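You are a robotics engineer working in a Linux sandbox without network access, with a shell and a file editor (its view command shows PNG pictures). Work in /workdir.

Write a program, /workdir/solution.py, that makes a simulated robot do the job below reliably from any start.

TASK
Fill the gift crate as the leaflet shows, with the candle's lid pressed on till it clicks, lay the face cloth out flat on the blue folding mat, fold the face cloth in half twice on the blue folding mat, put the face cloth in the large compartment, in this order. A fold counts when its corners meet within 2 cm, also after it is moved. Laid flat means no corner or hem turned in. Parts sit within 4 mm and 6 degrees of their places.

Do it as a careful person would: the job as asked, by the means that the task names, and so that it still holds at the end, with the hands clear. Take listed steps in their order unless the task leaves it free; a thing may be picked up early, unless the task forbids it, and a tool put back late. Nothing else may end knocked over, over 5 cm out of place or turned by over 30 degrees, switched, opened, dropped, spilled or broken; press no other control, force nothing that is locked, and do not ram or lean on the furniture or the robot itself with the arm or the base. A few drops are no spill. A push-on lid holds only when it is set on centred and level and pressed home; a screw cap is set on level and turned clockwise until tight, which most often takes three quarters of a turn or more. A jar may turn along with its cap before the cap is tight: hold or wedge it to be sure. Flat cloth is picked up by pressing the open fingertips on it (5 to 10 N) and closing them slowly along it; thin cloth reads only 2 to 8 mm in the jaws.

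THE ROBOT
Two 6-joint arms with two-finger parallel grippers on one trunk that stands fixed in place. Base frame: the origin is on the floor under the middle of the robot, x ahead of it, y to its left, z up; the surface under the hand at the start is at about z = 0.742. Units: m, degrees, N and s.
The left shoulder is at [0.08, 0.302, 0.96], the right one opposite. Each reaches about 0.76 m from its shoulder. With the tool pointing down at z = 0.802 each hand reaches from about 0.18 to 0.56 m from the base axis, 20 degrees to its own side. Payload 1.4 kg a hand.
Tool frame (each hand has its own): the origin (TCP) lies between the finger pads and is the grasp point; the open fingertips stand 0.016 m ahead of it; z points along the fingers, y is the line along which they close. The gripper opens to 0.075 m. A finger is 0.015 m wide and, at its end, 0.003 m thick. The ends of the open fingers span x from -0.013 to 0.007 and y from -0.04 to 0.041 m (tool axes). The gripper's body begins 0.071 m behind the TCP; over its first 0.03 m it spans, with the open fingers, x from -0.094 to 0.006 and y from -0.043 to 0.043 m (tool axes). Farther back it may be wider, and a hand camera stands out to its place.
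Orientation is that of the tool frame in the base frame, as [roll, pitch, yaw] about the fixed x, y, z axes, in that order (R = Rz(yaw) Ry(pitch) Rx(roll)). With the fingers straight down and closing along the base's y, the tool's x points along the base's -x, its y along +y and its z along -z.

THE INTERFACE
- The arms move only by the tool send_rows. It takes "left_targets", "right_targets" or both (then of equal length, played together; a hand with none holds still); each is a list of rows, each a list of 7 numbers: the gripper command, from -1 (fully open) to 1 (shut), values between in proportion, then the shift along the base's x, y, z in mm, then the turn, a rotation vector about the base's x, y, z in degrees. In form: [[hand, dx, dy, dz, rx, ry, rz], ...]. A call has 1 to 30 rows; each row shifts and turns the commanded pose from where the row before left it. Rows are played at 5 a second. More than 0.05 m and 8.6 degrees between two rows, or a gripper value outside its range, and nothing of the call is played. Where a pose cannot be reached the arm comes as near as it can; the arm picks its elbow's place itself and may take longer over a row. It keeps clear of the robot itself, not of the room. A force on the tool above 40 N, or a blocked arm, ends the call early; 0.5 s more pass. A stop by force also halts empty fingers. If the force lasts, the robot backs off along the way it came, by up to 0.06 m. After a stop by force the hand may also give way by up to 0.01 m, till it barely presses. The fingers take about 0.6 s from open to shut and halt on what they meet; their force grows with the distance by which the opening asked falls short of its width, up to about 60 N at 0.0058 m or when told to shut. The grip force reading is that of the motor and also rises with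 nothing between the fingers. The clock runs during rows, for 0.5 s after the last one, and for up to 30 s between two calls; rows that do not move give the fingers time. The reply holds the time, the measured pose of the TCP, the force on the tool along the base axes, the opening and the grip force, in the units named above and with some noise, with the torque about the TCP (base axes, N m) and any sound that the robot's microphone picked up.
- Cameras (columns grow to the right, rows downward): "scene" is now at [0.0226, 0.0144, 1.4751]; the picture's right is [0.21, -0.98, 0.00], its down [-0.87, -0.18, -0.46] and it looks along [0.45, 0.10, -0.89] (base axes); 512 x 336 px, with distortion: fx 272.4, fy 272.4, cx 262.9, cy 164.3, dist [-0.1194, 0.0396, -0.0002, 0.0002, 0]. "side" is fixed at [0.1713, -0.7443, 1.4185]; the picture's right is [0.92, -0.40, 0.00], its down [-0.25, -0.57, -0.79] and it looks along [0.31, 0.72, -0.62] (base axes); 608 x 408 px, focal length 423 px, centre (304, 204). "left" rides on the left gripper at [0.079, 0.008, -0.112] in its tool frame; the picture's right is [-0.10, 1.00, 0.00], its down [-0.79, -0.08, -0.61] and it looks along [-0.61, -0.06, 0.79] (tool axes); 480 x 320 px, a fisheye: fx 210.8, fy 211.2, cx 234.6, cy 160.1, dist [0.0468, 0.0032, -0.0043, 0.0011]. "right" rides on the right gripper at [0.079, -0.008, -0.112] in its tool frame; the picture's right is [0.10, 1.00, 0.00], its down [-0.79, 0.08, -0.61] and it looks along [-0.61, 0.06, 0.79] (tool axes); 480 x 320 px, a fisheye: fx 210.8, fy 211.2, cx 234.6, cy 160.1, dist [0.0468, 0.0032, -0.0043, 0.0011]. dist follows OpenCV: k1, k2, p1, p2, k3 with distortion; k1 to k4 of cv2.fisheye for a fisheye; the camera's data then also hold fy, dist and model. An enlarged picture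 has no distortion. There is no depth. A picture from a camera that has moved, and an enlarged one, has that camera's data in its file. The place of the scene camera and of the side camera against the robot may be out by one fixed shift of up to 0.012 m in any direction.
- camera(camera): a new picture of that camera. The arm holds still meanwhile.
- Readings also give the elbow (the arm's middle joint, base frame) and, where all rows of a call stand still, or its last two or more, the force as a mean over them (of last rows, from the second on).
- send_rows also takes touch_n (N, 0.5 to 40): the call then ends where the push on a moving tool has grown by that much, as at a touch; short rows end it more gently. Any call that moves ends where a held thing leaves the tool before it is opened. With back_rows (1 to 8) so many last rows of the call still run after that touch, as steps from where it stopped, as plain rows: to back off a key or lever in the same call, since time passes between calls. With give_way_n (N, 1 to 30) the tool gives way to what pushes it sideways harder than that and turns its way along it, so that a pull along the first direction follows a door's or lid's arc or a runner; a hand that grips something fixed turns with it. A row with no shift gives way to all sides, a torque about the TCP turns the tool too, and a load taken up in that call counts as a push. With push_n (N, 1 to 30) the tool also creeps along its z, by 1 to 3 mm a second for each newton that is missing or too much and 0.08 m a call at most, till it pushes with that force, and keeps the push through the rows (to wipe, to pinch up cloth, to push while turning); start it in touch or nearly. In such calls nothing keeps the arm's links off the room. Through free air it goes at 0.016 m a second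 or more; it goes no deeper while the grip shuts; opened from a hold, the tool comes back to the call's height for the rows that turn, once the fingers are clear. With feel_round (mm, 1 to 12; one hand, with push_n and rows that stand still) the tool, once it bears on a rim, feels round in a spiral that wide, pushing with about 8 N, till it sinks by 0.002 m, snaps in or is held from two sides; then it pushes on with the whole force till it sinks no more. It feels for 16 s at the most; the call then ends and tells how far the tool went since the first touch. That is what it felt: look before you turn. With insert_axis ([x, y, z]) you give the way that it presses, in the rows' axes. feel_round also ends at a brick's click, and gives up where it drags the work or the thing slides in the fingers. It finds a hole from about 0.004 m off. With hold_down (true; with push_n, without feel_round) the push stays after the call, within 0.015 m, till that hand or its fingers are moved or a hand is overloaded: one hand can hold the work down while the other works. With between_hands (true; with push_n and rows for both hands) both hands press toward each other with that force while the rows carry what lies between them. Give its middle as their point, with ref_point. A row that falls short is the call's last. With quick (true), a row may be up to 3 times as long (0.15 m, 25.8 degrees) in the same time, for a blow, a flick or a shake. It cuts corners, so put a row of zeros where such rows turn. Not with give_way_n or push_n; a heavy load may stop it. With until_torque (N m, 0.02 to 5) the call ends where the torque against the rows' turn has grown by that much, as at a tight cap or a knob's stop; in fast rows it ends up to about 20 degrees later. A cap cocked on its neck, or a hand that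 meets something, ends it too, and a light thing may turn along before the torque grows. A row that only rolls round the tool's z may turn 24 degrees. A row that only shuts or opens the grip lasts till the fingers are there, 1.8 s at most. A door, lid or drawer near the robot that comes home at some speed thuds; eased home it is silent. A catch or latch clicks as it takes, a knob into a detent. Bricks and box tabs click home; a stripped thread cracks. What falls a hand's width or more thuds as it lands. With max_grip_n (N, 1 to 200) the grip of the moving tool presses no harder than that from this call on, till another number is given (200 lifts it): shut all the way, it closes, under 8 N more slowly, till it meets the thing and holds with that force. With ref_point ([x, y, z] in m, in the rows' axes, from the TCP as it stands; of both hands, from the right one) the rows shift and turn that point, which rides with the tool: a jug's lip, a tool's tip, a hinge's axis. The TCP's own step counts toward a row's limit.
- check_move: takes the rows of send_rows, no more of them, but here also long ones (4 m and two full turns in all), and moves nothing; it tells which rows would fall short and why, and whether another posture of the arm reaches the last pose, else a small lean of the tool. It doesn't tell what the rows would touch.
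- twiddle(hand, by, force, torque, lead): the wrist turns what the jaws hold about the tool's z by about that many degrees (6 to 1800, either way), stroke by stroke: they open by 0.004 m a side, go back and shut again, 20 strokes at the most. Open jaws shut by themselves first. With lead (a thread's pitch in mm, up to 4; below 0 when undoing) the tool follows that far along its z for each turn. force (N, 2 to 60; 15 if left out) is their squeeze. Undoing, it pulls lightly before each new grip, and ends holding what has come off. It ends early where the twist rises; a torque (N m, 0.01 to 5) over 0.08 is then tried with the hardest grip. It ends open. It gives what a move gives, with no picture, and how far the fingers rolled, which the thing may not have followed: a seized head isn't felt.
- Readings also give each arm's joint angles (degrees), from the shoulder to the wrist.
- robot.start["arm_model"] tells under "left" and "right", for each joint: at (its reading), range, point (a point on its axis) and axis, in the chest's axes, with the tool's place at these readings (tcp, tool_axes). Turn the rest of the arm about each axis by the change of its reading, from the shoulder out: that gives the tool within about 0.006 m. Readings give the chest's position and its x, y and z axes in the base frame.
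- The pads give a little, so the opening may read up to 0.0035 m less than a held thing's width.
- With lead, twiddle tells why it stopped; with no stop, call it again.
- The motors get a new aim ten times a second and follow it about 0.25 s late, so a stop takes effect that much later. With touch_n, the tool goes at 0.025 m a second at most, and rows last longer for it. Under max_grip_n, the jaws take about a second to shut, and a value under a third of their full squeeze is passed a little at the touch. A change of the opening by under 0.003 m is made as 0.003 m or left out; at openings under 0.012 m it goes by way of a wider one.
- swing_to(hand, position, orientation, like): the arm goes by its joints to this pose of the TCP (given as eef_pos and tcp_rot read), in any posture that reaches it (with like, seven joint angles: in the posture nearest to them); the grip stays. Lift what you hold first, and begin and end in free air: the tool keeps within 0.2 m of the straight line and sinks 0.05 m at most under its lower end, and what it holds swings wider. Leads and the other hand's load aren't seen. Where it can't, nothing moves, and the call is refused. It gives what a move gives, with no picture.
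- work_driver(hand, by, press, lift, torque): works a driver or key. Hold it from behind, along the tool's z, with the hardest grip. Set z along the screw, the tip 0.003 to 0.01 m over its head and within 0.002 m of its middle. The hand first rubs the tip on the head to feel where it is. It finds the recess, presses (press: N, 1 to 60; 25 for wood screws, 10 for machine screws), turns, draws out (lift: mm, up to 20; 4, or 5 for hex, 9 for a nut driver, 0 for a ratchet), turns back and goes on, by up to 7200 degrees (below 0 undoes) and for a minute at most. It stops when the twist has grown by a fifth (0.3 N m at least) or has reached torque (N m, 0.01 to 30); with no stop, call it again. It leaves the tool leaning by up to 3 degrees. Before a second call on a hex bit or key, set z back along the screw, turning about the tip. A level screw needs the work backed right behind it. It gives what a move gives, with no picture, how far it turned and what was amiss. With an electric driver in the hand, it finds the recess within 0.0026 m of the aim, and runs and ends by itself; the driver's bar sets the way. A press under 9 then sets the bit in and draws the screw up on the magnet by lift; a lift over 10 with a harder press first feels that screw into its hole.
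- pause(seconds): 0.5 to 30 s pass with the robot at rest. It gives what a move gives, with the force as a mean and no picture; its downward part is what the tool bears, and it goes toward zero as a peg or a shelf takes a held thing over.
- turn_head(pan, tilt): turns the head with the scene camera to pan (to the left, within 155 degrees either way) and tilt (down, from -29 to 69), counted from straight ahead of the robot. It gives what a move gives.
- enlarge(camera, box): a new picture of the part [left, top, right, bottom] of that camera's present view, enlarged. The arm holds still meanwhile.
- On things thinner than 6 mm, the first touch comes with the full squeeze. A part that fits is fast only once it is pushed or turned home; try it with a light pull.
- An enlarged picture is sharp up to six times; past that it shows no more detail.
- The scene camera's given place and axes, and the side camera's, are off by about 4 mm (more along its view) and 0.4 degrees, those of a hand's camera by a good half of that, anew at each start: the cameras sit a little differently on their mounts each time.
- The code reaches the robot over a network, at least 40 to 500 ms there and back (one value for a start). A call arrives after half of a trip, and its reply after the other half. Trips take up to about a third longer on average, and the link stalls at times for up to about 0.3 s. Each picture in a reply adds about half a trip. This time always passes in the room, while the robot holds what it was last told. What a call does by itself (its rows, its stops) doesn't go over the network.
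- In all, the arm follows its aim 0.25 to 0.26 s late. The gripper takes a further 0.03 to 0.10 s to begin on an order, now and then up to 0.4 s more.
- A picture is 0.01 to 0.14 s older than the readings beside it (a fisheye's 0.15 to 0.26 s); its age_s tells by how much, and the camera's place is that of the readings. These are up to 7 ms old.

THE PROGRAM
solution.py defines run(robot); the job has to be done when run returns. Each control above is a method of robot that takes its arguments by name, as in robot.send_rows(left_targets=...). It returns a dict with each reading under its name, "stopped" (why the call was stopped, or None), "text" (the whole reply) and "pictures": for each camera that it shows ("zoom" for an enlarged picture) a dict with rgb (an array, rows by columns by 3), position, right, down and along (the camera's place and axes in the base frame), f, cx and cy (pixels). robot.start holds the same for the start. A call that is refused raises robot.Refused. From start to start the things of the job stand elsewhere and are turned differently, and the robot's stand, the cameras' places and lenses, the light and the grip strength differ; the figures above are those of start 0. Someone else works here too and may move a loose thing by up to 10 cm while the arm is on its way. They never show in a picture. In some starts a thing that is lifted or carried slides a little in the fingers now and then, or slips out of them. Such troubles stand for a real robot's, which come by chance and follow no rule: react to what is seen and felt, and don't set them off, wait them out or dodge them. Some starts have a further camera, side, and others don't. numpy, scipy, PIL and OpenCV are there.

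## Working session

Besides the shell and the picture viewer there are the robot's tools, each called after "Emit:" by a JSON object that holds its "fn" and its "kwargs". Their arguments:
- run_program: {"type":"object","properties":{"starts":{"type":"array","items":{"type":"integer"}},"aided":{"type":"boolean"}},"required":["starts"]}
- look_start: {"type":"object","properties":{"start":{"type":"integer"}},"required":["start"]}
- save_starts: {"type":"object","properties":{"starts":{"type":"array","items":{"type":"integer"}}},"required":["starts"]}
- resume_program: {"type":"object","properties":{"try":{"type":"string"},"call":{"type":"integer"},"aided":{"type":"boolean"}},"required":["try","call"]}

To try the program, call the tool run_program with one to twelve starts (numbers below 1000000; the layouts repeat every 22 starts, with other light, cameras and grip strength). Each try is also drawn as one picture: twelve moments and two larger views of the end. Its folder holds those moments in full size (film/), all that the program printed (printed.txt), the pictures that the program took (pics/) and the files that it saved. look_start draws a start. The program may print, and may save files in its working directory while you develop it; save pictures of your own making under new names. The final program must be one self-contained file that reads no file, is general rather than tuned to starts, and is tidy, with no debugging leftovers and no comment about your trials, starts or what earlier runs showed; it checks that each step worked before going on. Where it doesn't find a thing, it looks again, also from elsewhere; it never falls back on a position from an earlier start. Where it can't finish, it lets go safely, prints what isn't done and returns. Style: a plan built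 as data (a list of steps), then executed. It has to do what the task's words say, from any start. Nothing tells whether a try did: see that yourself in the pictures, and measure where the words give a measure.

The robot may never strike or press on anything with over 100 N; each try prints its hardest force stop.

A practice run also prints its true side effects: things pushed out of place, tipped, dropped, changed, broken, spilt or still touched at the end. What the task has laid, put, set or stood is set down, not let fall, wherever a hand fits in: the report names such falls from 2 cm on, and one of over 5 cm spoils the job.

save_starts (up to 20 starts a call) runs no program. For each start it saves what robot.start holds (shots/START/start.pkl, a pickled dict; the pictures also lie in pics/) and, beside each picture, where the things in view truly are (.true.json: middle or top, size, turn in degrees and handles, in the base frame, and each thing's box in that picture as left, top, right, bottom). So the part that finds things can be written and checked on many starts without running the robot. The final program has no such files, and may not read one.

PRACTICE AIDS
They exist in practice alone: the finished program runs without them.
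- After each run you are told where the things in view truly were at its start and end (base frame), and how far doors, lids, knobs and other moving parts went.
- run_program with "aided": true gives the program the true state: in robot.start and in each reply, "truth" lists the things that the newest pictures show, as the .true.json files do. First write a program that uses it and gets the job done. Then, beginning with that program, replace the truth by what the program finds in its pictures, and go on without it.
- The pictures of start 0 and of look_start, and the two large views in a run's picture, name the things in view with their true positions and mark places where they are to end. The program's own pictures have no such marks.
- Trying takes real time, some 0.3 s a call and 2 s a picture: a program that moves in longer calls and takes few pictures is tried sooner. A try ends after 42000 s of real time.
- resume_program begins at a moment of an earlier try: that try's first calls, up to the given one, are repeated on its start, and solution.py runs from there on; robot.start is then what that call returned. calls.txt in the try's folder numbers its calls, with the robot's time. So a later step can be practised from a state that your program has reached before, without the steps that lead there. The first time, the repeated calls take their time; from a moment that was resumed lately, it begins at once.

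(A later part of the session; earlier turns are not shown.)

```bash
cd /workdir; cat src/i_cloth.py
```

```text
# ---------------------------------------------------------------- handling the cloth

HOVER = 0.07
PINCH_FORCE = 8
RELEASE_WIDTH = 0.046
TURNS = (0, -15, 15, -30, 30, -45, 45)
TUNE = dict(lean=30, inset2=0.084, bite2=0.024, lean2=45, bite=0.02)


@dataclass
class Nip:
    """A pinch: where the outer finger meets the cloth's edge, the way into the cloth, and how much of it is gathered.

    The inner finger stays on its spot, the anchor, while the outer one pushes the edge up into a ridge against it.
    """
    edge: np.ndarray
    inward: np.ndarray
    bite: float
    layers: int = 1

    def __post_init__(self):
        self.thickness = self.layers * CLOTH_THICKNESS
        self.width = self.bite + max(0.008, self.thickness)
        self.anchor = at_height(self.edge + self.bite * self.inward, MAT_Z)
        self.facing = bearing(-self.inward)
        self.lean = -np.degrees(np.arcsin(self.thickness / self.width))
        self.station = Station(self.anchor - self.width / 2 * self.inward, self.facing, self.lean, (9, 0), self.width)
        self.closing = self.inward * (self.width / 2 - self.thickness)
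        self.least = 0.0015 + 0.002 * np.log2(self.layers)

    def stroke(self, points, facing, lean, give=45):
        """Stations from this pinch through the points, turning on the way to the facing and the lean."""
        way = np.cumsum(norm(np.diff([self.anchor] + points, axis=0)))
        return [self.station] + [Station(point, self.facing + min(1, 2 * share) * wrap(facing - self.facing),
                                         self.lean + share * (lean - self.lean), (30 / self.layers, give))
                                 for point, share in zip(points, way / way[-1])]


class Ridge(Nip):
    """A pinch with both fingers on the cloth, which meet at the anchor and raise a ridge there."""

    def __post_init__(self):
        self.thickness = self.layers * CLOTH_THICKNESS
        self.width, self.anchor, self.facing, self.lean = self.bite, at_height(self.edge, MAT_Z), bearing(-self.inward), 0.0
        self.station = Station(self.anchor + 0.75 * self.thickness * UP, self.facing, 0.0, (3, 0), self.width)
        self.closing = 0 * UP
        self.least = 0.0055


def corner_nip(corner, turn, bite=0.036):
    """A pinch on the corner that closes along its diagonal, or turned from that by up to 45 degrees."""
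    hem = about(UP, 135 * np.sign(turn)) @ corner.outward
    return Nip(corner.point + bite * abs(turn) / 81 * hem, about(UP, turn) @ -corner.outward, bite * (1 - abs(turn) / 270))


def folding(nip, onto, lean):
    """Stations that carry the pinched edge over in an arc and lay it on the one opposite."""
    arc = ((0.05, 0.03), (0.22, 0.08), (0.5, 0.105), (0.72, 0.085), (0.86, 0.05), (1, 2 * nip.thickness + 0.006))
    points = [nip.anchor + share * (onto.anchor - nip.anchor) + height * UP for share, height in arc]
    return nip.stroke(points, bearing(onto.inward), lean, 21)


@dataclass
class Stroke:
    """What one hand does with the cloth: its pinch, the same pinch where the edge is to lie, and its poses on the way there.

    After that it opens and draws off.
    """
    cost: float
    arm: Arm
    nip: Nip
    onto: Nip
    poses: list
    after: list

    def shift(self, offset):
        self.poses, self.after = ([pose.shifted(offset) for pose in poses] for poses in (self.poses, self.after))


def cheapest(strokes):
    """The cheapest of the strokes, or the first that is easy."""
    best = None
    for stroke in strokes:
        best = stroke if best is None or stroke.cost < best.cost else best
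        if best.cost < 1.2:
            break
    return best


class Folder:
    """Spreads, folds and stows the face cloth."""

    def __init__(self, bench):
        self.bench, self.rig, self.arms = bench, bench.rig, bench.arms
        self.crate = bench.parts["crate"]
        self.outline = None

    def spread(self):
        for attempt in range(12):
            self.look(1)
            if self.lies_in(1):
                return
            stalled = attempt % 4 == 3 and self.outline.openness < 0.8
            self.perform(not stalled and self.by_two_corners() or self.by_one_corner(attempt))
        raise Failed("the face cloth does not come out flat")

    def fold(self, layers):
        """Folds the cloth, which lies in so many layers, in half."""
        for _ in range(4):
            self.perform(self.first_fold() if layers == 1 else self.second_fold(), onto_itself=True)
            self.look(2 * layers)
            if self.lies_in(2 * layers):
                return
            if not self.lies_in(layers):
                break
        raise Failed("the corners of the face cloth do not meet")

    def stow(self):
        for _ in range(4):
            self.perform(self.stowing())
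            self.look(4)
            beyond = np.abs(self.crate.pose.local(self.outline.points)[:, :2] - COMPARTMENT[:2]).max()
            if beyond < 0.115 and 0.17 < self.outline.openness < 0.33:
                return
            if not self.lies_in(4):
                break
        raise Failed("the face cloth does not lie folded in the large compartment")

    def look(self, layers):
        """Takes the cloth's outline from the head, with the hands out of the way."""
        self.bench.fixtures["heap"].pose = None
        self.bench.find(self.crate)
        z = MAT_Z + layers * CLOTH_THICKNESS / 2
        for pan in (0, 35, -35):
            try:
                rough = Outline(self.rig.turn_head(pan, HEAD_TILT) if pan else self.rig.look("scene"), z)
                self.outline = Outline(self.rig.look("scene", rough.points, 0.03), z)
                return
            except Failed:
                continue
            finally:
                if pan:
                    self.rig.turn_head(0, HEAD_TILT)
        raise Failed("the face cloth is not to be seen")

    def lies_in(self, layers):
        """Whether the cloth lies on the mat in so many flat layers."""
        outline, corners = self.outline, self.outline.quad().values()
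        beyond = (np.abs(self.bench.mat.local(outline.points)[:, :2]) - MAT_HALF).max()
        if layers == 1:
            return outline.measures(1, 1, 0.022) and beyond < 0.003 and max(corner.flaw for corner in corners) < 2.5
        return beyond < 0.05 and (outline.measures(0.5, 1, 0.024) if layers == 2 else outline.measures(0.52, 0.52, 0.03))

    def by_two_corners(self):
        """The strokes that lay the cloth out by two corners, or first bring one of these within reach; or None."""
        for corners, over in self.hems()[:3]:
            strokes = [self.laying(hand, corners[hand], over) for hand in HANDS]
            worst = max(strokes, key=lambda stroke: stroke.cost)
            side, base, corner = SIDE[worst.arm.hand], worst.arm.chain.base, corners[worst.arm.hand]
            x = np.clip(corner.point[0], 0.3, 0.42)
            spot = np.array([x, base[1] - side * np.sqrt(0.48 ** 2 - (x - base[0]) ** 2), MAT_Z])
            if worst.cost > 2.2 and (corner.point - spot)[1] * side < 0.02 and norm(corner.point - spot) > 0.02:
                stroke = self.trailing(corner, [(corner.point + spot) / 2 + 0.02 * UP, spot + 0.007 * UP])
                if stroke.cost < np.inf:
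                    return [stroke]
            if worst.cost < np.inf:
                return strokes
        return None

    def by_one_corner(self, attempt):
        """The stroke that hangs the cloth from one corner and trails it across the mat, which bares other corners."""
        corners = sorted(self.outline.corners, key=lambda corner: corner.flaw + corner.outward @ direction(137 * attempt) / 2)
        points = list(self.bench.mat([(-0.02, 0.16, 0.33), (-0.02, 0.04, 0.13), (-0.02, -0.08, 0.007)]))
        strokes = (self.trailing(corner, [at_height(corner.point, MAT_Z + 0.15)] + points) for corner in corners)
        return next(([stroke] for stroke in strokes if stroke.cost < np.inf), [])

    def hems(self):
        """Pairs of sharp corners that may be the ends of one hem, best first.

        Each comes as a corner for each hand, and whether the cloth turns over when it is laid out by them.
        """
        corners, hems = self.outline.corners, []
        for i, first in enumerate(corners):
            between = np.inf
            for second in corners[i + 1:] + corners[:i]:
                flaw, gap = max(first.flaw, second.flaw), second.point - first.point
                if (flaw < min(2.5, between - 0.3) and 0.13 < norm(gap) < 1.07 * CLOTH_SIDE and abs(gap[1]) > 0.08
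                        and np.cross(gap, self.outline.middle - first.point)[2] > 0):
                    over = gap[1] < 0
                    # what a fold or a lay has left undone has its free corners at the near end
                    rank = first.flaw + second.flaw - 3 * abs(gap[1]) + over * (0.4 if self.outline.openness > 0.9 else -0.4)
                    hems.append((rank, dict(zip(HANDS, (first, second) if over else (second, first))), over))
                between = min(between, second.flaw)
        return [hem[1:] for hem in sorted(hems, key=lambda hem: hem[0])]

    def plan(self, hand, nip, stations, onto=None, cost=0.0):
        last, outward = stations[-1], -onto.inward if onto else 0 * UP
        after = [replace(last, point=last.point + off, width=RELEASE_WIDTH) for off in (0, 0.02 * outward + 0.015 * UP)]
        effort, poses = plan_stroke(self.arms[hand], stations + after, self.bench.things())
        return Stroke(cost + effort, self.arms[hand], nip, onto, poses[:len(stations)], poses[len(stations):])

    def laying(self, hand, corner, over):
        """The stroke that hangs the cloth from this corner over the mat's near edge and draws it to the far one."""
        mat, side = self.bench.mat, SIDE[hand]
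        place = Corner(mat((CLOTH_SIDE / 2 + 0.002, side * (CLOTH_SIDE / 2 + 0.006) - 0.004, 0)), mat.R @ unit((1, side, 0)), 0)

        def stroke(turn):
            nip, end = corner_nip(corner, turn), corner_nip(place, -turn if over else turn)
            x, y, _ = mat.local(end.anchor)
            lay = list(mat([(-0.13, y, 0.3), (-0.17, y, 0.29), (-0.165, y, 0.25), (-0.11, y, 0.19),
                            (0, y, 0.1), (x - 0.03, y, 0.035), (x, y, CLOTH_THICKNESS + 0.007)]))
            lift = [nip.anchor + 0.04 * UP, at_height(0.6 * nip.anchor + 0.4 * lay[0], MAT_Z + 0.2)]
            return self.plan(hand, nip, nip.stroke(lift + lay, end.facing + 180 * over, 30 * over), end, abs(turn) / 15)

        return cheapest(map(stroke, TURNS[:5]))

    def trailing(self, corner, points):
        """The stroke of either hand that lifts the corner and trails it through the points."""
        way = unit(at_height(points[-1] - points[-2], 0))

        def stroke(hand, turn):
            nip = corner_nip(corner, turn)
            facing = nip.facing + np.clip(wrap(bearing(way) + turn - nip.facing), -45, 45)
            return self.plan(hand, nip, nip.stroke([nip.anchor + 0.02 * UP] + points, facing, 0), cost=abs(turn) / 45)

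        return cheapest(stroke(hand, turn) for turn in TURNS for hand in HANDS)

    def first_fold(self):
        """The strokes that lay the far corners on the near ones."""
        quad = self.outline.quad()

        def stroke(hand, turn):
            nip, onto = corner_nip(quad["far", hand], turn, TUNE["bite"]), corner_nip(quad["near", hand], -turn, TUNE["bite"])
            return self.plan(hand, nip, folding(nip, onto, TUNE["lean"]), onto, abs(turn) / 10)

        return [cheapest(stroke(hand, turn) for turn in TURNS[:5]) for hand in HANDS]

    def side_nip(self, hand, distance, bite, layers):
        """A pinch on the left or right edge of the folded cloth, at that distance from its far end."""
        quad = self.outline.quad()
        far = quad["far", hand].point
        along = unit(far - quad["near", hand].point)
        return Nip(self.outline.nearest(far - distance * along), SIDE[hand] * np.cross(along, UP), bite, layers)

    def second_fold(self):
        """The stroke that lays the right end on the left one, which leaves the crease toward the crate."""
        onto, nip = (self.side_nip(hand, TUNE["inset2"], TUNE["bite2"], 2) for hand in HANDS)
        strokes = (self.plan(hand, nip, folding(nip, onto, TUNE["lean2"]), onto, 3 * (hand == "right")) for hand in HANDS)
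        return [cheapest(strokes)]

    def stowing(self):
        """The stroke that takes the folded cloth by its crease and trails it over the crate's wall."""
        nip, crate = self.side_nip("right", 0.07, 0.036, 4), self.crate.pose
        points = [nip.anchor + 0.05 * UP, nip.anchor + 0.11 * UP - 0.05 * nip.inward]
        points += list(crate([COMPARTMENT + (0, y, z) for y, z in ((0.085, 0.115), (0, 0.08), (-0.037, 0.045), (-0.045, 0.018))]))
        return [self.plan("right", nip, nip.stroke(points, crate.yaw - 90, -10))]

    def perform(self, strokes, onto_itself=False):
        """Carries the strokes out as far as they go, and leaves the hands clear."""
        if max((stroke.cost for stroke in strokes), default=np.inf) == np.inf:
            raise Failed("there is no way to take the face cloth as it lies")
        try:
            self.pinch(strokes)
            self.carry(strokes, onto_itself)
            if onto_itself:
                self.line_up(strokes)
            self.let_go(strokes)
        except Failed as failure:
            print(f"face cloth: {failure}")
        self.free_hands()

    def pinch(self, strokes):
        """Finds the edge anew from each hand, presses the open fingertips on it and closes them slowly."""
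        rig = self.rig
        self.bench.travel({s.arm.hand: s.poses[0].raised(HOVER) for s in strokes},
                          {s.arm.hand: s.nip.width for s in strokes}, ease=4)
        tools = {}
        for s in strokes:
            rig.come_to_rest(s.arm)
            stretch = np.arange(0, len(self.outline.points), 6) if isinstance(s.nip, Ridge) else self.outline.stretch(s.nip.edge, s.nip.inward, 0.045)
            shift = self.outline.shift_in(rig.look(s.arm.hand), stretch, 0.012)
            if shift is None:
                raise Failed("it is no longer where it was")
            tools[s.arm.hand] = s.poses[0].shifted(shift)
        self.bear_down(tools)
        shut = {s.arm.hand: s.arm.aim.shifted(s.nip.closing) for s in strokes}
        felt = [np.clip(s.arm.pose(TIP)[2] - s.poses[0](TIP)[2], -0.004, 0.004) for s in strokes]
        if rig.move(shut, rows=6, widths=dict.fromkeys(shut, 0.0), rest=1):
            rig.grip(dict.fromkeys(shut, 0.0))
        if any(s.arm.opening < s.nip.least for s in strokes):
            rig.move({hand: tool.raised(0.005) for hand, tool in tools.items()}, rows=3,
                     widths={s.arm.hand: s.nip.width for s in strokes})
            TUNE["bite" if strokes[0].nip.layers == 1 else "bite2"] += 0.004
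            raise Failed("the jaws did not get hold of it %s" % [s.arm.opening for s in strokes])
        for s, height in zip(strokes, felt):
            s.shift(height * UP)
            s.poses[0] = s.arm.pose.raised(0.005)

    def bear_down(self, tools):
        """Lowers the open fingertips to these poses, and on till they press. An arm is stiffer the nearer its hand is."""
        arms = {hand: self.arms[hand] for hand in tools}
        idle = {hand: arm.force[2] for hand, arm in arms.items()}
        give = {hand: norm((tools[hand].p - arm.chain.base)[:2]) ** 2 / 300 for hand, arm in arms.items()}
        ways = {hand: [tool.raised(0.015), tool.raised(0.003 - PINCH_FORCE * give[hand])] for hand, tool in tools.items()}
        if self.rig.move(ways, 0.1, 2, rest=2, max_grip_n=200):
            raise Failed("a hand was stopped on its way to it")
        for _ in range(3):
            missing = {hand: PINCH_FORCE + idle[hand] - arm.force[2] for hand, arm in arms.items()}
            if max(map(abs, missing.values())) < 2.5:
                break
            self.rig.move({hand: arm.aim.raised(-np.clip(missing[hand] * give[hand], -0.004, 0.006))
                           for hand, arm in arms.items()}, rest=2)

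    def carry(self, strokes, onto_itself):
        """Takes the hands through their poses.

        If the cloth slips from one of them, the other still lays it down; a fold that is not nearly done it takes back.
        """
        stopped = self.rig.move({s.arm.hand: s.poses[1:len(s.poses) - onto_itself] for s in strokes}, 0.15, ease=3)
        if not stopped:
            return
        self.rig.call("pause", seconds=0.5)
        if any(s.arm.opening > 0.001 for s in strokes):
            reached = np.argmin([norm(pose.p - strokes[0].arm.pose.p) for pose in strokes[0].poses[:-1]])
            back = onto_itself and reached < len(strokes[0].poses) - 3
            self.rig.move({s.arm.hand: s.poses[reached::-1] if back else s.poses[reached + 1:] for s in strokes}, 0.15, ease=2)
        raise Failed(stopped)

    def line_up(self, strokes):
        """Lays the corners where the hands now see the lower ones, which the pinch and the carrying have shifted."""
        self.rig.call("pause", seconds=0.5)
        for s in strokes:
            stretch = self.outline.stretch(s.onto.edge, s.onto.inward, 0.028)
            shift = self.outline.shift_in(self.rig.look(s.arm.hand), stretch, 0.024)
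            if shift is not None:
                s.shift(at_height(s.onto.anchor + shift + (0.002, 0.003 * SIDE[s.arm.hand], 0) - s.poses[-1](TIP), 0))
        self.rig.move({s.arm.hand: s.poses[-1] for s in strokes}, 0.08, ease=3)

    def let_go(self, strokes):
        opened, off = ({s.arm.hand: s.after[i] for s in strokes} for i in (0, 1))
        self.rig.move(opened, rows=3, rest=3, widths=dict.fromkeys(opened, RELEASE_WIDTH))
        self.rig.move({hand: [pose, pose.raised(0.035)] for hand, pose in off.items()}, 0.08)

    def free_hands(self):
        """Lowers what cloth is still held, opens the jaws and lifts the hands clear."""
        rig = self.rig
        holding = {hand: arm.aim.at_height(MAT_Z + 0.07) for hand, arm in self.arms.items()
                   if arm.width == 0 and arm.opening > 0.001 and arm.pose.p[2] > MAT_Z + 0.09}
        if holding:
            rig.move(holding, 0.12)
        shut = {hand: RELEASE_WIDTH for hand, arm in self.arms.items() if arm.width == 0}
        if shut:
            rig.grip(shut)
        low = {hand: arm.aim.at_height(MAT_Z + 0.11) for hand, arm in self.arms.items() if arm.aim.p[2] < MAT_Z + 0.1}
        if low:
            rig.move(low, 0.15)
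        for arm in self.arms.values():
            rig.take_bearings(arm)
```

```bash
cd /workdir; cat src/b_view.py src/h_outline.py
```

```text
# ---------------------------------------------------------------- pictures

TABLE_Z = 0.740
MAT_Z = 0.742
MAT_HALF = np.array([0.165, 0.170])
GRID_PITCH = 0.05
TABLE_GREEN = np.array([0.83, 1.0, 0.87])

# hue and its tolerance in degrees, least and greatest saturation, least brightness
COLOURS = {
    "mat": (214, 14, 0.30, 0.80, 0.15),
    "table": (130, 45, 0.06, 0.33, 0.22),
    "cloth": (341, 14, 0.17, 0.75, 0.18),
    "wood": (33, 12, 0.20, 0.75, 0.20),
    "cork": (27, 11, 0.36, 0.80, 0.12),
    "white": (0, 181, -1.0, 0.20, 0.30),
    "blue": (214, 14, 0.52, 1.00, 0.25),
    "green": (121, 20, 0.32, 0.90, 0.18),
    "orange": (22, 10, 0.58, 1.00, 0.25),
    "purple": (268, 20, 0.27, 0.90, 0.15),
    "gold": (52, 16, 0.40, 1.00, 0.15),
}


def square(size):
    return np.ones((size, size), np.uint8)


def grow(mask, size):
    return cv2.dilate(mask.astype(np.uint8), square(size)) > 0


def shrink(mask, size):
    return cv2.erode(mask.astype(np.uint8), square(size)) > 0


def largest_blob(mask):
    count, labels, stats, _ = cv2.connectedComponentsWithStats(mask.astype(np.uint8))
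    return labels == 1 + np.argmax(stats[1:, 4]) if count > 1 else mask > 0


def pixels_of(mask):
    return np.argwhere(mask)[:, ::-1].astype(float)


def thin_out(rows, count):
    return rows[np.random.default_rng(0).permutation(len(rows))[:count]]


class View:
    """A picture with its lens and the pose of its camera (x right, y down, z ahead)."""

    def __init__(self, picture, gains=1.0):
        self.rgb = picture["rgb"].astype(np.float32) / 255
        self.size = np.array(self.rgb.shape[1::-1])
        self.focal = np.array([picture["f"], picture.get("fy", picture["f"])])
        self.centre = np.array([picture["cx"], picture["cy"]]) - 0.5
        self.lens, self.dist = picture.get("model"), picture.get("dist")
        self.reported = Pose(picture["position"],
                             orthonormal(np.c_[picture["right"], picture["down"], picture["along"]]))
        self.pose = self.reported
        self.tint(gains)

    def tint(self, gains):
        self.rgb = self.rgb * np.float32(gains)
        self.smooth = cv2.GaussianBlur(self.rgb, (0, 0), 0.9)
        self.hsv = cv2.cvtColor(self.smooth, cv2.COLOR_RGB2HSV)
        self.gradients = [cv2.Sobel(self.smooth, -1, dx, 1 - dx, scale=1 / 8) for dx in (1, 0)]
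        self.grain = max(0.008, 3 * np.median(norm(self.gradients[0][::4, ::4])))
        dark = (self.hsv[..., 2] < 0.27) & (self.hsv[..., 1] * self.hsv[..., 2] < 0.05)
        self.fingers = grow(shrink(dark, 5), 11)

    def _stretch(self, r):
        k, s = self.dist, r * r
        if self.lens == "fisheye":
            return 1 + s * (k[0] + s * (k[1] + s * (k[2] + s * k[3])))
        return 1 + s * (k[0] + s * k[1]) if self.lens == "radial" else np.ones_like(r)

    def image_of(self, local):
        """Pixels of points given in the camera's axes."""
        across = norm(local[..., :2])[..., None] + 1e-12
        ahead = local[..., 2:]
        r = np.arctan2(across, ahead) if self.lens == "fisheye" else across / np.maximum(ahead, 1e-3)
        return local[..., :2] / across * r * self._stretch(r) * self.focal + self.centre

    def project(self, points):
        return self.image_of(self.pose.local(points))

    def local_rays(self, pixels):
        flat = (np.asarray(pixels, float) - self.centre) / self.focal
        seen = r = norm(flat)[..., None] + 1e-12
        for _ in range(8 if self.lens else 0):
            r = seen / self._stretch(r)
        angle = r if self.lens == "fisheye" else np.arctan(r)
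        return np.concatenate([flat / seen * np.sin(angle), np.cos(angle)], -1)

    def on_plane(self, pixels, z):
        return meet_plane(self.pose, self.local_rays(pixels), z)

    def contains(self, pixels, border=0):
        return ((pixels >= border) & (pixels <= self.size - 1 - border)).all(-1)

    def lookup(self, image, pixels):
        """The nearest pixel's value, and zero outside the picture."""
        at = np.clip(np.rint(pixels), 0, self.size - 1).astype(int)
        return image[at[..., 1], at[..., 0]] * self.contains(pixels)

    def white_balance(self, table_points):
        """Gains that turn the commonest colour at these points into the table's green."""
        pixels = self.project(table_points)
        at = np.rint(pixels[self.contains(pixels)]).astype(int)
        colours = self.smooth[at[:, 1], at[:, 0]]
        logs = np.log(TABLE_GREEN / colours[colours.min(1) > 0.2])
        logs -= logs.mean(1, keepdims=True)
        alike = max(cKDTree(logs).query_ball_point(logs, 0.03), key=len)
        return np.exp(np.median(logs[alike], 0))

    def mask(self, colour):
        hue, tolerance, least, most, darkest = COLOURS[colour]
        h, s, v = cv2.split(self.hsv)
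        return (np.abs(wrap(h - hue)) < tolerance) & (s > least) & (s <= most) & (v > darkest)


def meet_plane(camera, local_rays, z):
    rays = local_rays @ camera.R.T
    return camera.p + rays * ((z - camera.p[2]) / np.minimum(rays[..., 2:], -0.03))


def solve(residuals, scale, start=None, spread=1.0, rounds=8, usual=0.0):
    """Least squares that discounts residuals beyond `spread`; a parameter `scale` off `usual` costs one unit."""
    scale = np.asarray(scale, float)
    eye = np.eye(len(scale))
    x = np.zeros(len(scale)) if start is None else (start - usual) / scale
    for _ in range(rounds):
        now = residuals(usual + x * scale)
        slope = np.stack([residuals(usual + (x + 1e-5 * e) * scale) - now for e in eye], 1) / 1e-5
        weighted = slope.T / (1 + (now / spread) ** 2) * (np.abs(slope).max(1) < 1e4)
        step = np.linalg.solve(weighted @ slope + eye, -weighted @ now - x)
        x = x + step
        if np.abs(step).max() < 2e-3:
            break
    return usual + x * scale


# ---------------------------------------------------------------- the mat

def mat_features(view):
    """Pixels on the mat's grid lines, just inside its border, and on the table just outside it."""
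    region = largest_blob(grow(shrink(grow(view.mask("mat"), 9), 17), 9))
    outside = shrink(view.mask("table"), 5) & grow(region, 25)
    down, right = np.gradient(cv2.GaussianBlur(view.rgb[..., 0], (0, 0), 1.3))
    mixed, across = np.gradient(right)
    along = np.gradient(down, axis=0)
    curve = (across + along) / 2 - np.hypot((across - along) / 2, mixed)
    ridge = (curve < -0.009) & shrink(region, 5)
    angle = 0.5 * np.arctan2(2 * mixed[ridge], (across - along)[ridge]) + np.pi / 2
    normal = np.c_[np.cos(angle), np.sin(angle)]
    step = -normal * ((np.c_[right[ridge], down[ridge]] * normal).sum(1) / curve[ridge])[:, None]
    lines = (pixels_of(ridge) + step)[np.abs(step).max(1) < 0.55]
    return lines, pixels_of(region & ~shrink(region, 17)), pixels_of(outside)


def locate_camera(view, mat, shift=0.01, turn=5.0):
    """The camera's pose from its picture of the mat, or None; view.pose is off by about shift and turn."""
    lines, inside, outside = (view.local_rays(thin_out(pixels, count))
                              for pixels, count in zip(mat_features(view), (900, 150, 150)))
    if len(lines) < 250:
        return None
    guess, scale = mat.inv() @ view.pose, np.repeat([shift, np.radians(turn)], 3)

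    def landing(twist, rays):
        camera = guess.nudged(twist)
        points = meet_plane(camera, rays, 0.0)
        return points[:, :2], view.focal[0] / norm(points - camera.p)

    def off_grid(twist, rays):
        points, pixels_per_metre = landing(twist, rays)
        off = points - np.clip(np.rint(points / GRID_PITCH), -3, 3) * GRID_PITCH
        return np.where(np.abs(off[:, 0]) < np.abs(off[:, 1]), off[:, 0], off[:, 1]) * pixels_per_metre

    def off_border(twist):
        points, pixels_per_metre = landing(twist, np.r_[inside, outside])
        beyond = (np.abs(points) - MAT_HALF).max(1) * pixels_per_metre
        return np.r_[np.maximum(beyond[:len(inside)], 0), np.minimum(beyond[len(inside):], 0)]

    def off_both(twist):
        return np.r_[off_grid(twist, lines[:250]), off_border(twist)]

    best, least = None, np.inf
    for freedom in (0.1, 0.01, 0.5):
        twist = solve(off_border, scale * freedom, spread=6.0)
        twist = solve(off_both, scale * 0.2, twist, spread=3.0)
        twist = solve(lambda x: off_grid(x, lines), scale * 3, twist, spread=0.4)
        misfit = np.minimum(np.abs(off_both(twist)), 2).mean()
        if np.median(np.abs(off_grid(twist, lines))) < 0.25 and misfit < least - 0.01:
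            best, least = twist, misfit
        if least < 0.25:
            break
    return None if best is None or np.abs(best / scale).max() > 3.5 else mat @ guess.nudged(best)


def rough_mat(view):
    """Where the mat lies by the outline of its blue, or None."""
    pixels = pixels_of(view.mask("mat"))
    points = view.on_plane(pixels, MAT_Z)
    near = np.zeros(view.rgb.shape[:2], bool)
    near[tuple(pixels[(points[:, 0] < 0.85) & (np.abs(points[:, 1]) < 0.7)].T[::-1].astype(int))] = True
    region = largest_blob(grow(shrink(grow(near, 5), 17), 13))
    if region.sum() < 1500:
        return None
    centre, size, yaw = cv2.minAreaRect(view.on_plane(pixels_of(region), MAT_Z)[:, :2].astype(np.float32))
    return level(at_height(centre, MAT_Z), wrap(yaw, 90)) if 0.29 < min(size) and max(size) < 0.38 else None


# ---------------------------------------------------------------- the table from above

CELL = 0.002
CHART = np.stack(np.meshgrid(np.arange(0.1, 1.0, CELL), np.arange(-0.7, 0.7, CELL), 0, indexing="ij"), -1)[:, :, 0]


def chart_of(view, mask, z):
    """The mask as it lies on the level z, seen from above."""
    return view.lookup(mask, view.project(CHART + z * UP))


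def leaflet_foot(view, mat):
    """The middle of the lower edge of the leaflet that stands behind the mat, with x pointing away; or None."""
    offset = CHART - mat.p
    behind = (offset[..., 0] > MAT_HALF[0]) & (offset[..., 0] < 0.44) & (np.abs(offset[..., 1]) < 0.4)
    paper = chart_of(view, view.mask("white") & ~view.mask("table"), TABLE_Z) & behind
    paper = largest_blob(shrink(paper, 3))
    if paper.sum() < 2000:
        return None
    columns = np.flatnonzero(paper.any(0))
    front, yaws = CHART[paper.argmax(0)[columns], columns], np.arange(-20, 21)
    depths = np.array([front @ direction(yaw) for yaw in yaws])
    in_line = np.abs(depths[:, None] - depths[..., None]) < 0.003
    best, middle = np.unravel_index(in_line.sum(-1).argmax(), depths.shape)
    edge = front[np.abs(depths[best] - depths[best, middle]) < 0.008]
    return level(at_height((edge[0] + edge[-1]) / 2, TABLE_Z), yaws[best])


# ---------------------------------------------------------------- seeing the cloth

CLOTH_SIDE = 0.276
CLOTH_THICKNESS = 0.004
ENDS = {"far": 1.0, "near": -1.0}


@dataclass
class Corner:
    """A corner of the cloth's outline, the way it points, and its flaw: under 1 where it is sharp and square."""
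    point: np.ndarray
    outward: np.ndarray
    flaw: float


class Outline:
    """The outline of the cloth in one picture: a point every millimetre, counter-clockwise seen from above."""

    def __init__(self, view, z):
        mask = largest_blob(cv2.GaussianBlur(np.float32(view.mask("cloth")), (0, 0), 1) > 0.5)
        if mask.sum() < 300:
            raise Failed("the face cloth is not to be seen")
        contour = max(cv2.findContours(np.uint8(mask), cv2.RETR_EXTERNAL, cv2.CHAIN_APPROX_NONE)[0], key=len)[:, 0]
        points = view.on_plane(ndimage.gaussian_filter1d(np.float64(contour), 1, 0, mode="wrap"), z)
        way = np.cumsum(norm(points - np.roll(points, 1, 0)))
        self.points = np.stack([np.interp(np.arange(0, way[-1], 0.001), way, x, period=way[-1]) for x in points.T], 1)
        self.openness = cv2.contourArea(np.float32(self.points[:, :2])) / CLOTH_SIDE ** 2
        self.middle = self.points.mean(0)
        self.normals = np.cross(unit(self.ahead(3) - self.ahead(-3)), UP)
        beside = view.project(self.points + 0.005 * self.normals)
        self.free = view.lookup(~view.fingers, beside)
        self.corners = self.find_corners()

    def ahead(self, millimetres):
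        return np.roll(self.points, -millimetres, 0)

    def turning(self, near, far):
        """The angle by which the outline turns between its stretches so far before and behind each point."""
        before, after = self.ahead(-near) - self.ahead(-far), self.ahead(far) - self.ahead(near)
        return wrap(bearing(after.T) - bearing(before.T))

    def find_corners(self):
        tight, wide = self.turning(0, 6), self.turning(5, 20)
        hidden = ndimage.uniform_filter1d(np.float64(~self.free), 41, mode="wrap")
        flaws = np.maximum(68 - tight, 0) / 15 + ((wide - 88) / 25) ** 2 + ((self.turning(20, 45) - 95) / 65) ** 2 + 5 * hidden
        outward = unit(unit(self.ahead(-5) - self.ahead(-25)) + unit(self.ahead(5) - self.ahead(25)))
        peaks = (tight == ndimage.maximum_filter1d(tight, 25, mode="wrap")) & (wide > 35)
        return [Corner(self.points[i], outward[i], flaws[i]) for i in np.flatnonzero(peaks)]

    def quad(self):
        """The four outermost corners of a cloth that lies about square to the robot, by end and side."""
        points = {(end, hand): self.points[np.argmax(self.points @ (x, y, 0))] for end, x in ENDS.items() for hand, y in SIDE.items()}
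        quad = {}
        for (end, hand), point in points.items():
            sides = [unit(point - other) for key, other in points.items() if (key[0] == end) != (key[1] == hand)]
            flaw = min((corner.flaw for corner in self.corners if norm(corner.point - point) < 0.006), default=9)
            quad[end, hand] = Corner(point, unit(sum(sides)), flaw)
        return quad

    def measures(self, depth, width, tolerance):
        """Whether the outline is a rectangle of these shares of the cloth's side."""
        far_left, far_right, near_left, near_right = (corner.point for corner in self.quad().values())
        sides = norm(np.array([far_left - near_left, far_right - near_right, far_left - far_right, near_left - near_right]))
        return (np.abs(sides - CLOTH_SIDE * np.repeat((depth, width), 2)).max() < tolerance
                and abs(self.openness - depth * width) < 0.06)

    def nearest(self, point):
        return self.points[np.argmin(norm(self.points - point))]

    def stretch(self, point, inward, depth):
        """The numbers of the outline's points round this one that lie no deeper inward than so much."""
        offsets = self.points - point
        return np.flatnonzero(self.free & (norm(offsets) < 0.075) & (offsets @ inward < depth))[::3]

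    def shift_in(self, view, stretch, reach):
        """How far off a stretch of the outline shows in another picture; None if it isn't within reach any more."""
        steps = np.arange(-reach, reach + 1e-6, 0.001)
        shifts = np.array([(x, y, 0) for x in steps for y in steps])
        evidence = (2.0 * view.mask("cloth") - 1) * ~view.fingers
        votes = np.concatenate([np.sign(depth) * view.lookup(evidence, view.project(
            shifts[:, None] + (self.points - depth * self.normals)[stretch])) for depth in (-0.005, -0.0015, 0.0015, 0.005)], 1)
        scores = votes.sum(1) / (np.abs(votes).sum(1) + 0.3 * votes.shape[1]) - 4 * norm(shifts)
        return shifts[scores.argmax()] if scores.max() > 0.3 else None
```

```bash
cd /workdir; cat src/f_bench.py src/j_main.py
```

```text
# ---------------------------------------------------------------- the workplace

PARKED = {hand: Pose((0.26, 0.50 * SIDE[hand], 0.95), attitude(0, 10)) for hand in HANDS}
HEAD_TILT = 54
SURE, LIKELY = 0.68, 0.5

# hand poses for calibration: offset from the mat's middle (y toward the hand's side), inward heading, tilt
CALIBRATION = (((-0.02, 0.16, 0.14), 40, 10), ((0.06, 0.16, 0.12), 0, 25), ((0.11, 0.16, 0.12), 35, 35),
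               ((0.0, 0.15, 0.12), 95, 15), ((-0.07, 0.15, 0.12), 40, 25))


class Bench:
    """Knows what stands where on the table, and takes the hands about among it."""

    def __init__(self, robot):
        self.rig = Rig(robot)
        self.arms = self.rig.arms
        self.parts = make_parts()
        self.fixtures = {"trunk": Part("trunk", "", [box((0, 160), 420, (700, 970))], pose=Pose()),
                         "holder": Part("holder", "", [box(45, 25, (0, 17))]),
                         "leaflet": Part("leaflet", "white", [box(3, 210, (0, 300))]),
                         "heap": Part("heap", "cloth", [cylinder(90, (0, 35)), cylinder(60, (0, 55))])}
        self.mat = None

    def things(self, *but):
        return [thing for thing in (*self.parts.values(), *self.fixtures.values())
                if thing.pose is not None and thing not in but]

    def find_mat(self):
        """Finds the mat and fixes the head camera's seat by its grid. Returns points of bare table."""
        rig = self.rig
        rig.move(PARKED)
        table = CHART[100:350:10, 80:620:10].reshape(-1, 3) + TABLE_Z * UP
        for pan in (0, 15, -15):
            whole = rig.turn_head(pan, HEAD_TILT)
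            rig.balance("scene", whole, table)
            rough = rough_mat(whole)
            if rough is None:
                continue
            view = rig.look("scene", rough([(x, y, 0) for x in (-0.18, 0.18) for y in (-0.19, 0.19)]))
            camera = locate_camera(view, rough, 0.015, 1.5)
            if camera is not None:
                seen = view.reported @ camera.inv() @ rough
                self.mat = level(view.on_plane(view.project(seen.p), MAT_Z), seen.yaw)
                rig.head_seat = view.reported.inv() @ self.mat @ rough.inv() @ camera
                self.note_fixtures(rig.place_camera("scene", whole))
                return table[whole.lookup(shrink(whole.mask("table"), 5), whole.project(table))]
        raise Failed("the folding mat is not to be seen")

    def note_fixtures(self, view):
        foot = leaflet_foot(view, self.mat)
        self.fixtures["leaflet"].pose = foot and foot @ Pose(R=about(EY, 15))
        cloth = CHART[largest_blob(shrink(chart_of(view, view.mask("cloth"), TABLE_Z + 0.02), 5))]
        self.fixtures["heap"].pose = level(at_height(cloth.mean(0), TABLE_Z)) if len(cloth) else None

    def calibrate(self):
        """Ties the head camera and both arms to the mat's grid."""
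        table = self.find_mat()
        for index, (offset, heading, tilt) in enumerate(CALIBRATION * 2):
            poses = {}
            for hand, arm in self.arms.items():
                pose = Pose(self.mat(np.multiply(offset, (1, SIDE[hand], 1 + index // 5 * 0.3))),
                            attitude(-heading * SIDE[hand], tilt))
                nearer = stack([pose.shifted(-0.01 * step * EX) for step in range(20)])
                poses[hand] = nearer[np.argmax(arm.margin(nearer) > 5)]
            self.rig.move(poses, ease=4)
            for hand, arm in self.arms.items():
                view = self.rig.look(hand)
                if index == 0:
                    self.rig.balance(hand, view, table)
                camera = locate_camera(view, self.mat)
                if camera is not None:
                    arm.learn(camera)
            if index >= 4 and all(len(arm.sightings) >= 4 for arm in self.arms.values()):
                return
        raise Failed("the hand cameras can't make out the mat's grid")

    def travel(self, targets, widths=None, ease=0):
        """Takes the hands over everything to their targets; a hand with no target is parked."""
        paths = {}
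        for hand, arm in self.arms.items():
            target = targets.get(hand, PARKED[hand])
            if hand in targets or norm(target.p - arm.aim.p) > 0.01:
                paths[hand] = plan_way(arm, target, self.things(arm.load))
        stopped = paths and self.rig.move(paths, ease=ease, widths=widths)
        if stopped:
            raise Failed(f"a hand was stopped on its way: {stopped}")

    def hover(self, arm, pose, width=None):
        """Takes the hand to the pose and lets it come to rest there."""
        self.travel({arm.hand: pose}, {arm.hand: arm.width if width is None else width}, ease=4)
        self.rig.come_to_rest(arm)

    def settle(self, part, pose):
        """Notes the part's pose; what is seated in it goes along."""
        for other in self.parts.values():
            if other.seated_in is part:
                self.settle(other, pose @ part.pose.inv() @ other.pose)
        part.pose = pose

    def close_look(self, part, poses, leeway=None):
        """The best sighting of the part near one of the poses in an enlarged picture from the head."""
        view = self.rig.look("scene", poses[0](part.hull), 0.035)
        leeway = doubt(5, 1, 0, 4 * part.shows_yaw(poses[0])) if leeway is None else leeway
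        return best_of(track(view, part, pose, leeway, self.things()) for pose in poses)

    def accept(self, part, sighting, least=LIKELY):
        """Notes where the part is if the sighting is good enough; returns whether it is."""
        good = sighting is not None and sighting.quality > least
        if good:
            self.settle(part, sighting.pose)
        return good

    def tiles(self):
        return [self.rig.look("scene", self.mat([(0.12, y + 0.2, 0), (0.12, y - 0.2, 0), (0.36, y, 0.03), (-0.15, y, 0)]))
                for y in (0.38, 0, -0.38)]

    def outlooks(self):
        """Sets of pictures of the table: from the head, from the head turned to each side, and from the hands."""
        self.travel({})
        yield self.tiles()
        for hand, side in SIDE.items():
            self.travel({hand: Pose((0.36, 0.05 * side, 0.95), attitude(0, 20))})
            self.rig.turn_head(35 * side, HEAD_TILT)
            views = [self.rig.look("scene", (x, 0.58 * side, TABLE_Z), 0.16) for x in (0.35, 0.65)]
            self.rig.turn_head(0, HEAD_TILT)
            yield views
        for heading in (-25, 25):
            self.travel({hand: Pose((0.5, 0.3 * side, 0.93), attitude(heading * side, 10)) for hand, side in SIDE.items()})
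            views = [self.rig.look(hand) for hand in HANDS]
            self.travel({})
            yield views

    def find(self, part, *guesses):
        """Looks for the part where it was, then at the guesses and all over the table, any way up."""
        self.travel({})
        best = part.pose and self.close_look(part, [part.pose])
        if self.accept(part, best, SURE):
            return
        best = best_of([best] + [self.close_look(part, [pose]) for pose in guesses])
        for views in self.outlooks():
            rough = filter(None, (spot(view, part, self.things(), upright=part.name == "crate") for view in views))
            best = best_of([best] + [self.close_look(part, half_turns(part, s.pose, False)) for s in rough if s.quality > 0.4])
            if self.accept(part, best, 0.6):
                return
        if not self.accept(part, best):
            raise Failed(f"the {part.name} is not to be seen")

    def survey(self):
        """Brings the poses of the crate and the loose parts up to date, as far as they show from the head."""
        self.travel({})
        views = self.tiles()
        loose = [part for part in self.parts.values() if not part.seated_in]
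        # a part that stands behind another shows more surely once the other is known
        for _ in range(2):
            loose = [part for part in loose
                     if not self.accept(part, best_of(spot(view, part, self.things(), upright=True) for view in views), SURE)]
        for part in loose:
            if part.pose is None:
                self.find(part)
        divider = self.parts["divider"]
        if not divider.seated_in:
            self.fixtures["holder"].pose = divider.pose.at_height(TABLE_Z)


# ---------------------------------------------------------------- the job

GIFTS = ("lip balm", "lotion", "shower gel", "candle", "bath salts")
SETBACKS = 4


@dataclass
class Step:
    """A step of the job. Its action checks its own result; if that fails, the job goes on so many steps back."""
    words: str
    action: callable
    back: int = 0


def make_plan(bench, packer, folder):
    return [
        Step("calibrate the cameras and arms on the folding mat", bench.calibrate),
        Step("find the crate and what goes in it", bench.survey),
        Step("slide the divider into its slots", partial(packer.pack, "divider")),
        Step("lay the cork insert behind the divider", partial(packer.pack, "insert")),
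        Step("find the gifts again", bench.survey),
        *(Step(f"stand the {name} in its hole", partial(packer.pack, name)) for name in GIFTS),
        Step("press the lid on the candle till it clicks", partial(packer.pack, "lid")),
        Step("lay the face cloth out flat on the mat", folder.spread),
        Step("fold the face cloth in half", partial(folder.fold, 1), back=1),
        Step("fold the face cloth in half again", partial(folder.fold, 2), back=2),
        Step("put the face cloth in the large compartment", folder.stow, back=3),
    ]


def run(robot):
    bench = Bench(robot)
    packer, folder = Packer(bench), Folder(bench)
    plan, done, setbacks = make_plan(bench, packer, folder), 0, 0
    while done < len(plan) and setbacks < SETBACKS:
        step = plan[done]
        try:
            step.action()
            done += 1
        except Failed as failure:
            print(f"Could not {step.words}: {failure}")
            done, setbacks = done - step.back, setbacks + 1
            try:
                packer.free_hands()
                bench.travel({})
            except Failed as failure:
                print(f"Could not clear the hands: {failure}")
    print("Not done: " + "; ".join(step.words for step in plan[done:]) if done < len(plan) else "All steps are done.")
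```

```bash
cd /workdir/dev; cat rig.py | head -80; ls ../runs/021_start225 ../runs/021_start225/pics | head -50; ls ../shots/3 ../shots/3/pics
```

```text
"""dev helpers: load src as one module, record calls, replay them"""
import os
for k in('OMP_NUM_THREADS','OPENBLAS_NUM_THREADS'): os.environ[k]='1'
import glob,sys,types,pickle,time,traceback,numpy as np,cv2
np.set_printoptions(precision=4,suppress=True,linewidth=200)
def load(src='/workdir/src'):
    m=types.ModuleType('sol'); sys.modules['sol']=m
    for f in sorted(glob.glob(src+'/*.py')): exec(compile(open(f).read(),f,'exec'),m.__dict__)
    return m
def pack(r):
    r=dict(r); r['pictures']={k:{**p,'rgb':cv2.imencode('.png',p['rgb'],[cv2.IMWRITE_PNG_COMPRESSION,1])[1]} for k,p in r['pictures'].items()}; return r
def unpack(r):
    r=dict(r); r['pictures']={k:{**p,'rgb':cv2.imdecode(p['rgb'],1)} for k,p in r['pictures'].items()}; return r
class Rec:
    def __init__(s,robot):
        s.r=robot; s.start=robot.start; s.Refused=robot.Refused; s.n=0; s.clock=s.start.get('clock',0); s.truth={}
        s.f=open('calls.pkl','wb'); s.t=open('log.txt','w'); s.t0=time.time(); s._save('start',{},s.start)
    def _save(s,name,k,r):
        for t in r.get('truth',[]): s.truth[t['name']]=t
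        pickle.dump((name,k,{**pack(r),'n':s.n}),s.f); s.f.flush()
    def log(s,*a): print(f'[{s.n} {s.clock:.0f}s]',*a,file=s.t,flush=True)
    def __getattr__(s,name):
        if name.startswith('__'): raise AttributeError(name)
        def f(**k):
            r=getattr(s.r,name)(**k); s.n+=1; s.clock=r.get('clock',s.clock); s._save(name,k,r)
            extra=[l for l in r['text'].split('\n') if not l.startswith(('left_','right_','clock','chest','head','left joints','right joints','taken','stops so far','stopped in')) and 'times; it' not in l]
            if r['stopped'] or extra: s.log('  !',name,r['stopped'],extra)
            return r
        return f
def calls(d):
    f=open(d+'/calls.pkl','rb'); o=[]
    while True:
        try: o.append(pickle.load(f))
        except Exception: return o
def guarded(fn):
    def run(robot):
        rec=Rec(robot)
        try: fn(rec)
        except Exception: rec.log(traceback.format_exc()); print('EXC',traceback.format_exc()[-200:])
        rec.log('END wall %.0f cpu %.0f'%(time.time()-rec.t0,time.process_time()))
    return run

class Replay:
    """stands in for Rec, answering from a recording"""
    def __init__(s,d):
        s.C=calls(d); s.n=0; s.truth={}; s.start=s._get(); s.Refused=RuntimeError; s.clock=0
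    def _get(s):
        r=unpack(s.C[s.n][2])
        for t in r.get('truth',[]): s.truth[t['name']]=t
        return r
    def log(s,*a): pass
    def __getattr__(s,name):
        if name.startswith('__'): raise AttributeError(name)
        def f(**k):
            s.n+=1; assert s.C[s.n][0]==name,(s.n,name,s.C[s.n][0]); return s._get()
        return f
def checkpoint(rec,g,extra,name=None):
    r=g.robot; g.robot=None
    pickle.dump((g,extra,rec.truth,rec.n),open(name or 'state_%d.pkl'%rec.n,'wb')); g.robot=r; rec.log('CHECKPOINT',rec.n)
def restore(rec):
    """finds the checkpoint whose readings match robot.start"""
    best=None
    for f in glob.glob('/workdir/runs/*/state_*.pkl'):
        d=os.path.dirname(f); n=int(f.split('_')[-1][:-4])
        try: t=[float(l.split()[1]) for l in open(d+'/calls.txt') if l.split()[0]==str(n)][0]
        except Exception: continue
        if d.split('start')[-1]!=os.getcwd().split('start')[-1]: continue
        e=abs(t-rec.start['clock'])
        if best is None or e<best[0]: best=(e,f)
    g,extra,truth,n=pickle.load(open(best[1],'rb')); g.robot=rec; rec.n=n; rec.truth={**truth,**rec.truth}; rec.log('restored',best)
    return g,extra
../runs/021_start225:
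calls.pkl
calls.txt
film
film.png
log.txt
outlines.pkl
pics
printed.txt
solution.py
tracks.pkl

../runs/021_start225/pics:
000_left.json
000_left.png
000_right.json
000_right.png
000_scene.json
000_scene.png
000_side.json
000_side.png
003_scene.json
003_scene.png
004_zoom.json
004_zoom.png
006_left.json
006_left.png
007_right.json
007_right.png
010_left.json
010_left.png
011_right.json
011_right.png
013_left.json
013_left.png
014_right.json
014_right.png
017_left.json
017_left.png
018_right.json
018_right.png
020_left.json
020_left.png
021_right.json
021_right.png
024_left.json
024_left.png
025_right.json
025_right.png
027_left.json
../shots/3:
pics
start.pkl

../shots/3/pics:
000_left.json
000_left.png
000_left.true.json
000_right.json
000_right.png
000_right.true.json
000_scene.json
000_scene.png
000_scene.true.json
000_side.json
000_side.png
000_side.true.json
```

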